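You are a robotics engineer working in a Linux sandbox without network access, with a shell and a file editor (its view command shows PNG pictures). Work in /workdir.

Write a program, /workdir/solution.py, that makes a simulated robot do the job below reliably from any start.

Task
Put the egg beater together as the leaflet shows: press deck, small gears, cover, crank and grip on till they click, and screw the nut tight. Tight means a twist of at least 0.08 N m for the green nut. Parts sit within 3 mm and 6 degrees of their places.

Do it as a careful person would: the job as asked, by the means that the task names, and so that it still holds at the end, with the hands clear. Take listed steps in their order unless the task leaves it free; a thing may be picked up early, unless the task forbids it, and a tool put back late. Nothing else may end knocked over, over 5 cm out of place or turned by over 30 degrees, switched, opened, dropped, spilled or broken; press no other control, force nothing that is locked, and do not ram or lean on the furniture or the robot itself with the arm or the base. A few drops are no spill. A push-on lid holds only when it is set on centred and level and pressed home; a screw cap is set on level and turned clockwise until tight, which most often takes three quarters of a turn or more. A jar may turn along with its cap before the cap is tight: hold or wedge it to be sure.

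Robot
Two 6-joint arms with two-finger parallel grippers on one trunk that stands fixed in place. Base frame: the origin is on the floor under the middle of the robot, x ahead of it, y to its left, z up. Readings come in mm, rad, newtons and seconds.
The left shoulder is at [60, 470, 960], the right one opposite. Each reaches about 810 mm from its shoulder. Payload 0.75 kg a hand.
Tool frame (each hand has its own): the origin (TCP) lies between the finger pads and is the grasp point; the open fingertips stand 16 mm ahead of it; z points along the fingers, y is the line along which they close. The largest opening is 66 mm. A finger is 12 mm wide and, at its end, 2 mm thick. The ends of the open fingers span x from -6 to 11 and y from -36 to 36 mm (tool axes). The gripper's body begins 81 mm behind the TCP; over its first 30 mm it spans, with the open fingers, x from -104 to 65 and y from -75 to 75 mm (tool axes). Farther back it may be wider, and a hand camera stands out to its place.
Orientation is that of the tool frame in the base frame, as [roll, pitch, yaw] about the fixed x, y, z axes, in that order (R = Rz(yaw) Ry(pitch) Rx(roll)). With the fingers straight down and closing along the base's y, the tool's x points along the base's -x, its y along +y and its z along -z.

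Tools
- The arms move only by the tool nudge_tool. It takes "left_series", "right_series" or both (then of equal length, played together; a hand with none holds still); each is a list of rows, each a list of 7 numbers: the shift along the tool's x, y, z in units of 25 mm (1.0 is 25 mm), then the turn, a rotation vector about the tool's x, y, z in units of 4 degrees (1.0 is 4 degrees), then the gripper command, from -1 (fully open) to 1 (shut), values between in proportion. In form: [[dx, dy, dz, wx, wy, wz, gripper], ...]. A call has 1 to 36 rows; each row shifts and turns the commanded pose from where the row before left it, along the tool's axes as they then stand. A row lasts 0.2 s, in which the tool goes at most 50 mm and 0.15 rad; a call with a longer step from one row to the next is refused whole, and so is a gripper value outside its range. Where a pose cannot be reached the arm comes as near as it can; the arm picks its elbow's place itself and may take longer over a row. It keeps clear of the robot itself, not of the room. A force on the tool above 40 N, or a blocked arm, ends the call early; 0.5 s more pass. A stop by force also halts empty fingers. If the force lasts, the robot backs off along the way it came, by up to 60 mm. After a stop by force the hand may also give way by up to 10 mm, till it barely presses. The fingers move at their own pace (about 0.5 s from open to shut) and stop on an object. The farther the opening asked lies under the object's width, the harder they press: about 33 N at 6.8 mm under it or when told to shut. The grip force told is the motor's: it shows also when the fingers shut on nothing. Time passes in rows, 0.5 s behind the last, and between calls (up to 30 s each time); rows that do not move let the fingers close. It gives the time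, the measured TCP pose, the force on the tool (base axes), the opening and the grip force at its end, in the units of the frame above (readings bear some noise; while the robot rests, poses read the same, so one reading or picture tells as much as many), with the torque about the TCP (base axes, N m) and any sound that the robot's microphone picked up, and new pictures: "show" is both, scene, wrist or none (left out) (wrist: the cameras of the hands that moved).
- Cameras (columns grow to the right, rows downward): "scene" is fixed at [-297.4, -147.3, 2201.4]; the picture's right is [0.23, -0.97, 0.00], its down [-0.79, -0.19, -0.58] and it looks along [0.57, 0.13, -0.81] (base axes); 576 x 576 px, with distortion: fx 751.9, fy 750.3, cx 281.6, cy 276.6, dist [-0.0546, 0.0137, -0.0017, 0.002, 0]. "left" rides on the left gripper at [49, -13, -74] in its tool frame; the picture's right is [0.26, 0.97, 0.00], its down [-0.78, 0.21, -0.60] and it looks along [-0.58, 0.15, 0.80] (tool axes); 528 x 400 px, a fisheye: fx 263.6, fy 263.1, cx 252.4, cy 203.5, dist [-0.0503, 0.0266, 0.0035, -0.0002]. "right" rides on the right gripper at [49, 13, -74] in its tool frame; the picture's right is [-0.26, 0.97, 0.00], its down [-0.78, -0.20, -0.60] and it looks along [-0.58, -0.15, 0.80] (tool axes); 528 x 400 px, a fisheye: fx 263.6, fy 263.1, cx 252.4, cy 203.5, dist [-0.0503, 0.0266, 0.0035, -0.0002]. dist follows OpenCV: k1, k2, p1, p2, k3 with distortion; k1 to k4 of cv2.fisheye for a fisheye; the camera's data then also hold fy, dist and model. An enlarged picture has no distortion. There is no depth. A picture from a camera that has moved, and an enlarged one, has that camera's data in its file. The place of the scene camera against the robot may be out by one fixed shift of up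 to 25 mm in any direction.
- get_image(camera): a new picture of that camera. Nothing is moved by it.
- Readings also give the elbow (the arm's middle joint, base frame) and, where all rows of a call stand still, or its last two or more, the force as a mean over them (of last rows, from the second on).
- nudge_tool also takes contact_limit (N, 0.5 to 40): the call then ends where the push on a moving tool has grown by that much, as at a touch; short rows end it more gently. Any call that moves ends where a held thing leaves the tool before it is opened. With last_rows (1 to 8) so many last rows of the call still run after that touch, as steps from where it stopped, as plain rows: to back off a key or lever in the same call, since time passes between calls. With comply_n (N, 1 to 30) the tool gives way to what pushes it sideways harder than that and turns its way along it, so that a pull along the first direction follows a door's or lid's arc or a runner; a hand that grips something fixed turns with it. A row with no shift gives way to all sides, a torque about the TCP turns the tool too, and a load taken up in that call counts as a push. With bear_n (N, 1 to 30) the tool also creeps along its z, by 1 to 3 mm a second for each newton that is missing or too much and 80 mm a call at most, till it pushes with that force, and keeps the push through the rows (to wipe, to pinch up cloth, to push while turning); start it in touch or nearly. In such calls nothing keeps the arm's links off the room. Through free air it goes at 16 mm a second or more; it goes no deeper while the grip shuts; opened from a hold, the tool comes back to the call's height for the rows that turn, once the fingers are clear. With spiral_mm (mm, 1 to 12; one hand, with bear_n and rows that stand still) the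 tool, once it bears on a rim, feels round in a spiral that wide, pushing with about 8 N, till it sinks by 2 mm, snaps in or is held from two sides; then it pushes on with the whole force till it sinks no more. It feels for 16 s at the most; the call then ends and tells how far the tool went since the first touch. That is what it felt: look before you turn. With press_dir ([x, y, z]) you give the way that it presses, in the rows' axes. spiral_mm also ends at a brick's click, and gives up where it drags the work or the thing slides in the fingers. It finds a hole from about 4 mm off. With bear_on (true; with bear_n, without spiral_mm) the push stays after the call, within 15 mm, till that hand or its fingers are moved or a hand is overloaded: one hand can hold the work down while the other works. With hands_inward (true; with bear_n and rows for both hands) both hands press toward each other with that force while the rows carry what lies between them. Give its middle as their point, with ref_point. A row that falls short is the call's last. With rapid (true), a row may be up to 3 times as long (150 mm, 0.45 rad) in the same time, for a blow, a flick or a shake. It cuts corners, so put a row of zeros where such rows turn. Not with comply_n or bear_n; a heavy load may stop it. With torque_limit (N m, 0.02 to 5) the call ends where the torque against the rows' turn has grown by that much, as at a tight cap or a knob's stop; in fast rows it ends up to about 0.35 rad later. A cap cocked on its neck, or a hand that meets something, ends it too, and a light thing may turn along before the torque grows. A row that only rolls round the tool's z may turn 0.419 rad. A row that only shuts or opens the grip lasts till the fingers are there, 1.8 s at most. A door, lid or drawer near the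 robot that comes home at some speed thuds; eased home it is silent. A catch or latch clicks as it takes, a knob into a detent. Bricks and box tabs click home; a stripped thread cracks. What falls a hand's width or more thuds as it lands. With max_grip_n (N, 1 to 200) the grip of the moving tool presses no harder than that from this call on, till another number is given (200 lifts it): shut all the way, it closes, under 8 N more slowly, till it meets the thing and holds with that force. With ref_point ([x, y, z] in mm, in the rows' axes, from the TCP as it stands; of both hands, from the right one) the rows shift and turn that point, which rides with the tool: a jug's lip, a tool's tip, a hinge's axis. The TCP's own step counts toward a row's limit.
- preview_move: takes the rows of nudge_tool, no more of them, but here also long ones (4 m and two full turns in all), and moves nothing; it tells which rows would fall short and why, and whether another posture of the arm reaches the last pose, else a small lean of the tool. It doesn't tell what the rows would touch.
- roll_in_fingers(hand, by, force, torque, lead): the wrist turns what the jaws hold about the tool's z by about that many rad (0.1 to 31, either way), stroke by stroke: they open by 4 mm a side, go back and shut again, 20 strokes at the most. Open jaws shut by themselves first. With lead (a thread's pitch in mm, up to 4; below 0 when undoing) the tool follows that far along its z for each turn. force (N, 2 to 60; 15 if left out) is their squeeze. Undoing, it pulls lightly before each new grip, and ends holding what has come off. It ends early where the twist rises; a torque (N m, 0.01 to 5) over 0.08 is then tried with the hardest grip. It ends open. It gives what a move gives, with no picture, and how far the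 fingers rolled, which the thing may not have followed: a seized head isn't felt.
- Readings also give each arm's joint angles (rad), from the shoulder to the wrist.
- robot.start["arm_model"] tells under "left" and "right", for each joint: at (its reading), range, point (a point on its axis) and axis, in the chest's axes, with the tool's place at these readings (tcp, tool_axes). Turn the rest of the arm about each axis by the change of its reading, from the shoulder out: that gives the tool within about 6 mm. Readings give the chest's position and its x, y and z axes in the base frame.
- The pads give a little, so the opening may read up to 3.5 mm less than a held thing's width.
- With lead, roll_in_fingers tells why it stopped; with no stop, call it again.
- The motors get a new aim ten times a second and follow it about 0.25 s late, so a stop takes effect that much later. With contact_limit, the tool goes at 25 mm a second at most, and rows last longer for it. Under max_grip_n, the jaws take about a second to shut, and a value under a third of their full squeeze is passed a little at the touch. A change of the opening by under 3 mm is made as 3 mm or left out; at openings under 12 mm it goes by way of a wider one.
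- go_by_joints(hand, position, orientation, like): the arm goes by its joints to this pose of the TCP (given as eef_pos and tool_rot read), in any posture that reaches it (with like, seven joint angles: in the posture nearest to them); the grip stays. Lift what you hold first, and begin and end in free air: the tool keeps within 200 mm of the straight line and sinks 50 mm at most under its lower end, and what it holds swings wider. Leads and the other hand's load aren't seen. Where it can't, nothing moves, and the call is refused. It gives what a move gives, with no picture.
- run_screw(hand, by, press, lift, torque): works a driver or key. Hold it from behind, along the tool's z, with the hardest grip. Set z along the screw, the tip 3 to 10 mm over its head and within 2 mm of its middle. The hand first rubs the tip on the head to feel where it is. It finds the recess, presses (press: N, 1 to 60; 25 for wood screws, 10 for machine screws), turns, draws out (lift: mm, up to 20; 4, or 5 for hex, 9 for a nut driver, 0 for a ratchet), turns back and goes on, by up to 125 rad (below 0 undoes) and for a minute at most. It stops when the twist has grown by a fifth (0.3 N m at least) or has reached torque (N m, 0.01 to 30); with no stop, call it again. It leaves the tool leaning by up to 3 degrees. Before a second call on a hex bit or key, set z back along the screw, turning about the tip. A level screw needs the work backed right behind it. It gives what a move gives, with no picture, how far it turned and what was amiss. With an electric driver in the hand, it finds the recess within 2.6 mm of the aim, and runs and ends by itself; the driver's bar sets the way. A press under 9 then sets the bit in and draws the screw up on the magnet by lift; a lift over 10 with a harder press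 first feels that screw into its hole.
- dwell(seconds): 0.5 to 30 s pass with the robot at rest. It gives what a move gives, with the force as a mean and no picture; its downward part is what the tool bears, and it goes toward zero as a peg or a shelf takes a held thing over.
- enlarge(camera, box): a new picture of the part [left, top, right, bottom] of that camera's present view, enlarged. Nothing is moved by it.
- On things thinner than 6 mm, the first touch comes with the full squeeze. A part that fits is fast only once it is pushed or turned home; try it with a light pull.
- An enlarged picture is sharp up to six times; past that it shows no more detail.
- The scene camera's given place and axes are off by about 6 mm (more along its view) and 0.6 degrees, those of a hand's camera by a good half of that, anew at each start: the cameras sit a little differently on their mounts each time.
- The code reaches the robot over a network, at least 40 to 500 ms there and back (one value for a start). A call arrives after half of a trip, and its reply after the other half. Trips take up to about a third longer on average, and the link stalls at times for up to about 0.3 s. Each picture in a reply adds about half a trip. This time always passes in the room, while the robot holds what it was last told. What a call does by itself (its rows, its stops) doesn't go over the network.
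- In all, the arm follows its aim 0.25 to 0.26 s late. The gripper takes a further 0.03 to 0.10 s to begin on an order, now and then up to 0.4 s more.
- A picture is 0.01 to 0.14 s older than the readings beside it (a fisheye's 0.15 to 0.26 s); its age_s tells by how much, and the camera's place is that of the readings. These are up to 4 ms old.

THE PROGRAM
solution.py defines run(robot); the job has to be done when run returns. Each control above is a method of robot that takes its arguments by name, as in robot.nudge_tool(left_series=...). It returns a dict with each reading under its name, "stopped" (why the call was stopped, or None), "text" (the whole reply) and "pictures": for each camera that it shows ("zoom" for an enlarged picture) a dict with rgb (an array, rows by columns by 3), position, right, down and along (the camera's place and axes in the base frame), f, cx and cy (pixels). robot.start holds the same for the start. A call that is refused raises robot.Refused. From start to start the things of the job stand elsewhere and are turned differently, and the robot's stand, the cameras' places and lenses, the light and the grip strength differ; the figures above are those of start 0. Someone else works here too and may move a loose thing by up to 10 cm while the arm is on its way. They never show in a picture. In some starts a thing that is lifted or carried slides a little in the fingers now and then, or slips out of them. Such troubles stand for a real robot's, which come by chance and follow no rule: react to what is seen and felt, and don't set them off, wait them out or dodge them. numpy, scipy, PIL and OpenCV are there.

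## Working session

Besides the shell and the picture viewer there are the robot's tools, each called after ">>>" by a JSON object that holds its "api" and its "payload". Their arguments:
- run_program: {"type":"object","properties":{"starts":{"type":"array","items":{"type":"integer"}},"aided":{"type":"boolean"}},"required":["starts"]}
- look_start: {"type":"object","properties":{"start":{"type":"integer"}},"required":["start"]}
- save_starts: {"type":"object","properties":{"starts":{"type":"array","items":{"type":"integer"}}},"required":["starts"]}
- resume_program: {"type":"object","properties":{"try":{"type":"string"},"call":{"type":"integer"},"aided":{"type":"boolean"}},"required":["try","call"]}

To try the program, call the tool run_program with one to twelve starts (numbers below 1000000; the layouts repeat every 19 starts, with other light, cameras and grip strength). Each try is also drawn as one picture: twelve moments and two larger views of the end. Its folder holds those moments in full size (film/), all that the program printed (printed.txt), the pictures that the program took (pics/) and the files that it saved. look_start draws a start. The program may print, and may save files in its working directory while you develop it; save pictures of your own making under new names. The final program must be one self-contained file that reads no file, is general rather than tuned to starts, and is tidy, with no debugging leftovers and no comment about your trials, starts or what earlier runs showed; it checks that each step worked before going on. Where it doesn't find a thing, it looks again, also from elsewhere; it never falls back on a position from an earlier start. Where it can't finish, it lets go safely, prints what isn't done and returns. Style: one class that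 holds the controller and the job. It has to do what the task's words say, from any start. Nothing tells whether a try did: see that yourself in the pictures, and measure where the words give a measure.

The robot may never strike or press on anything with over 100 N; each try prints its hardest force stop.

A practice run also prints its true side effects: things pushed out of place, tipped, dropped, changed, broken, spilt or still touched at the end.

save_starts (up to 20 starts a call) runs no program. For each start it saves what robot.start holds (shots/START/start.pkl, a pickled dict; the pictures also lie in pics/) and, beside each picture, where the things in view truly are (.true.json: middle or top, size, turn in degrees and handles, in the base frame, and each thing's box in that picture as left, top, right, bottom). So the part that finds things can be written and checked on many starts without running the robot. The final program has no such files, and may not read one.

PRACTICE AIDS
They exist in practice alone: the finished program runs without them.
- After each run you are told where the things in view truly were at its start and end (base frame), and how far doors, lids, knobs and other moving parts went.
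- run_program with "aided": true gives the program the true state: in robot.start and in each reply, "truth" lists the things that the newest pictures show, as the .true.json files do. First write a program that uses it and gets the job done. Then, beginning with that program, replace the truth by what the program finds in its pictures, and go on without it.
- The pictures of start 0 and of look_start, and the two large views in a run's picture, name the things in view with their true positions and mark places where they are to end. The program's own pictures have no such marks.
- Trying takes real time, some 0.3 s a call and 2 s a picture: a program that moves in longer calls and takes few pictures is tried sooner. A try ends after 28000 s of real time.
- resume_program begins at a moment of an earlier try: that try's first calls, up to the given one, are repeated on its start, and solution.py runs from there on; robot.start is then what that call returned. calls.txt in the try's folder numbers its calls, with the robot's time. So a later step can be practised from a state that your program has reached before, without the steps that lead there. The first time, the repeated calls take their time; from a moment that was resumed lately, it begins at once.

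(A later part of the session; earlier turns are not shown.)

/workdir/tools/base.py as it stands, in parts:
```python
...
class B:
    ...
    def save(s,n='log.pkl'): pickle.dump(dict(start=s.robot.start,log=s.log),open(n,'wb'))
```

View /tmp/ends.png

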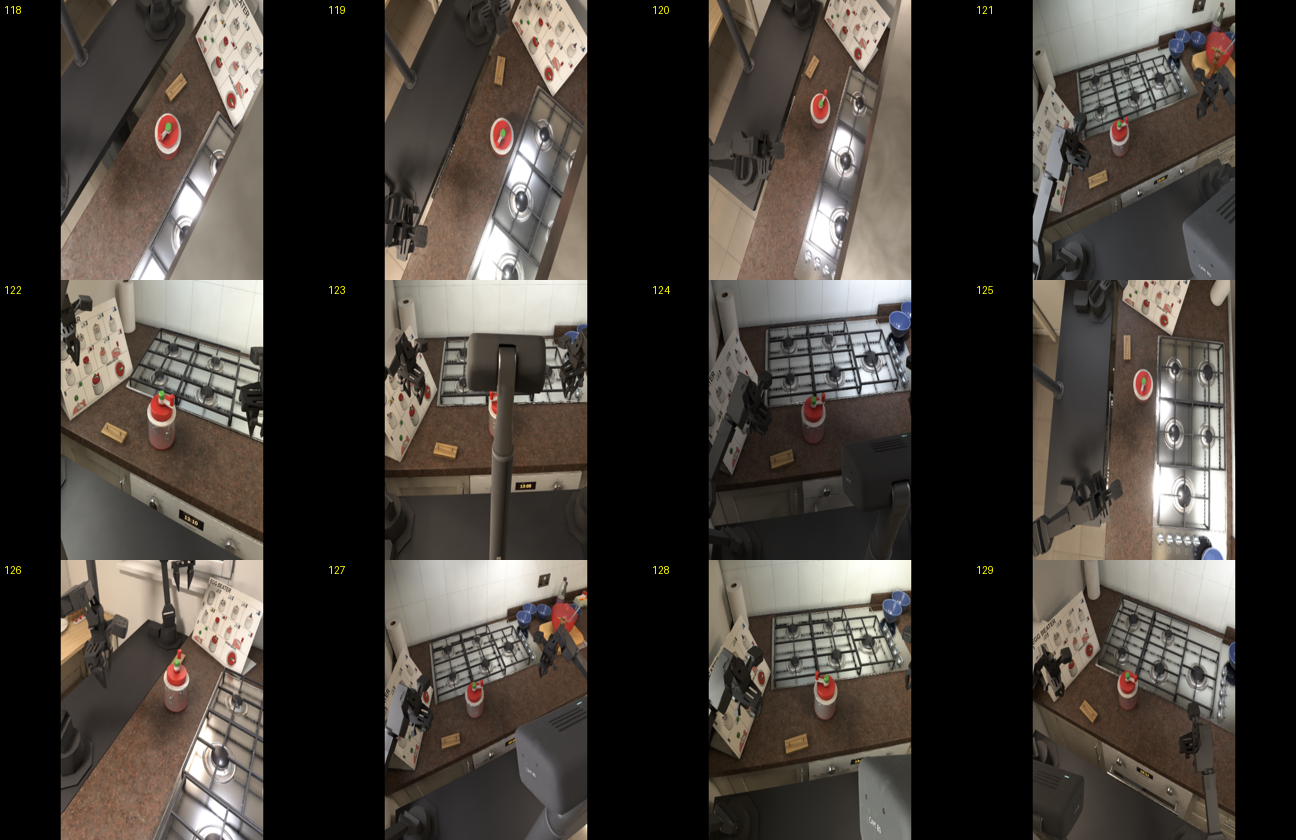

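```bash
cd /workdir; python3 - <<'E'
import glob, numpy as np
from PIL import Image, ImageDraw
M=Image.new('RGB',(1300,780))
for i,d in enumerate(['039_start122','039_start123','040_start126','040_start127','040_start128']):
    fs=sorted(glob.glob(f'/workdir/runs/{d}/pics/*_zoom.png'),key=lambda f:int(f.split('/')[-1].split('_')[0]))
    sc=[]
    for f in fs:
        a=np.asarray(Image.open(f).convert('RGB').resize((128,128))).astype(float)+8; r,g,b=a.transpose(2,0,1)
        blue=((b/r>1.8)&(b/g>1.3)).mean(); yel=((g/b>2.0)&(r/g>1.0)&(r/g<1.7)&(r>90)).mean()
        sc.append((blue,yel))
    idx=[k for k,(b,y) in enumerate(sc) if b>0.004 and y>0.002][-3:]
    for j,k in enumerate(idx):
        im=Image.open(fs[k]).convert('RGB').rotate(180).resize((260,260)); ImageDraw.Draw(im).text((4,4),d[-3:]+' '+fs[k].split('/')[-1][:3],fill=(0,255,255)); M.paste(im,(260*i,260*j))
M.save('/tmp/gears.png')
E
```

```text
(no output)
```

View /tmp/gears.png

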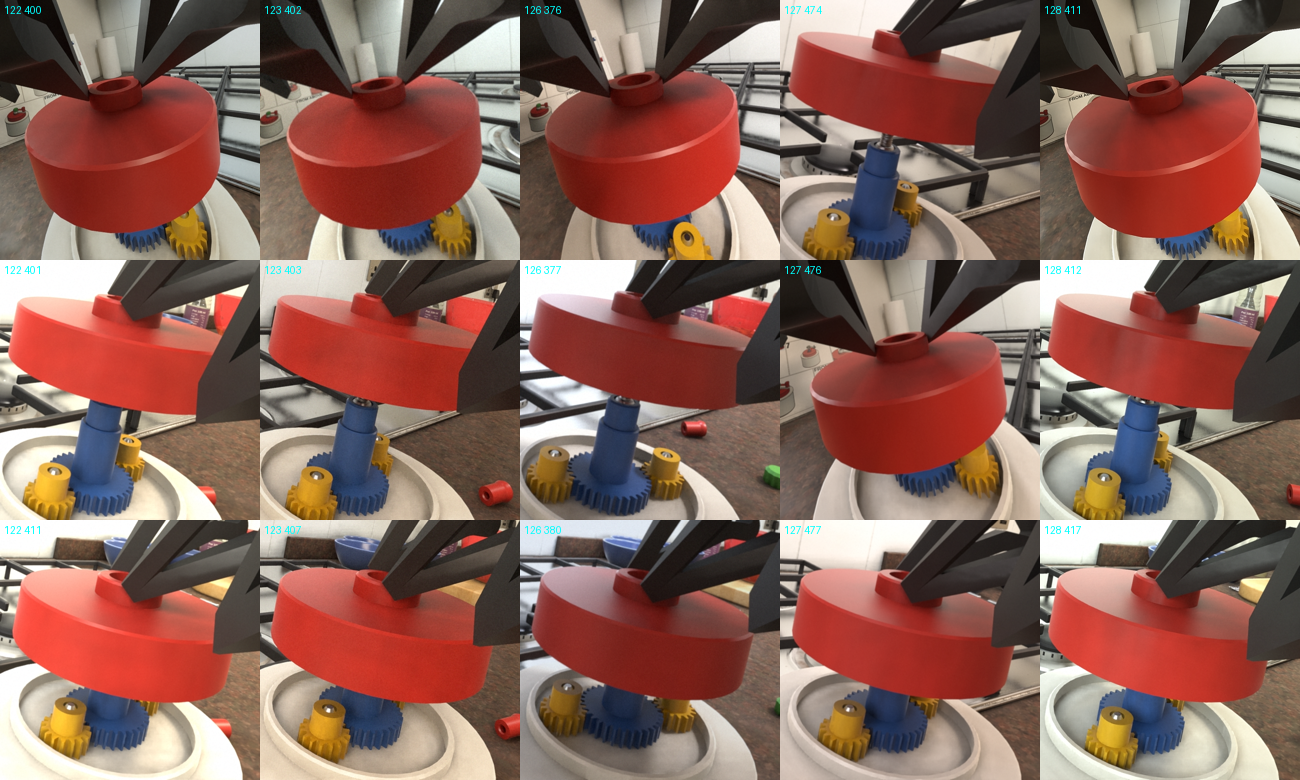

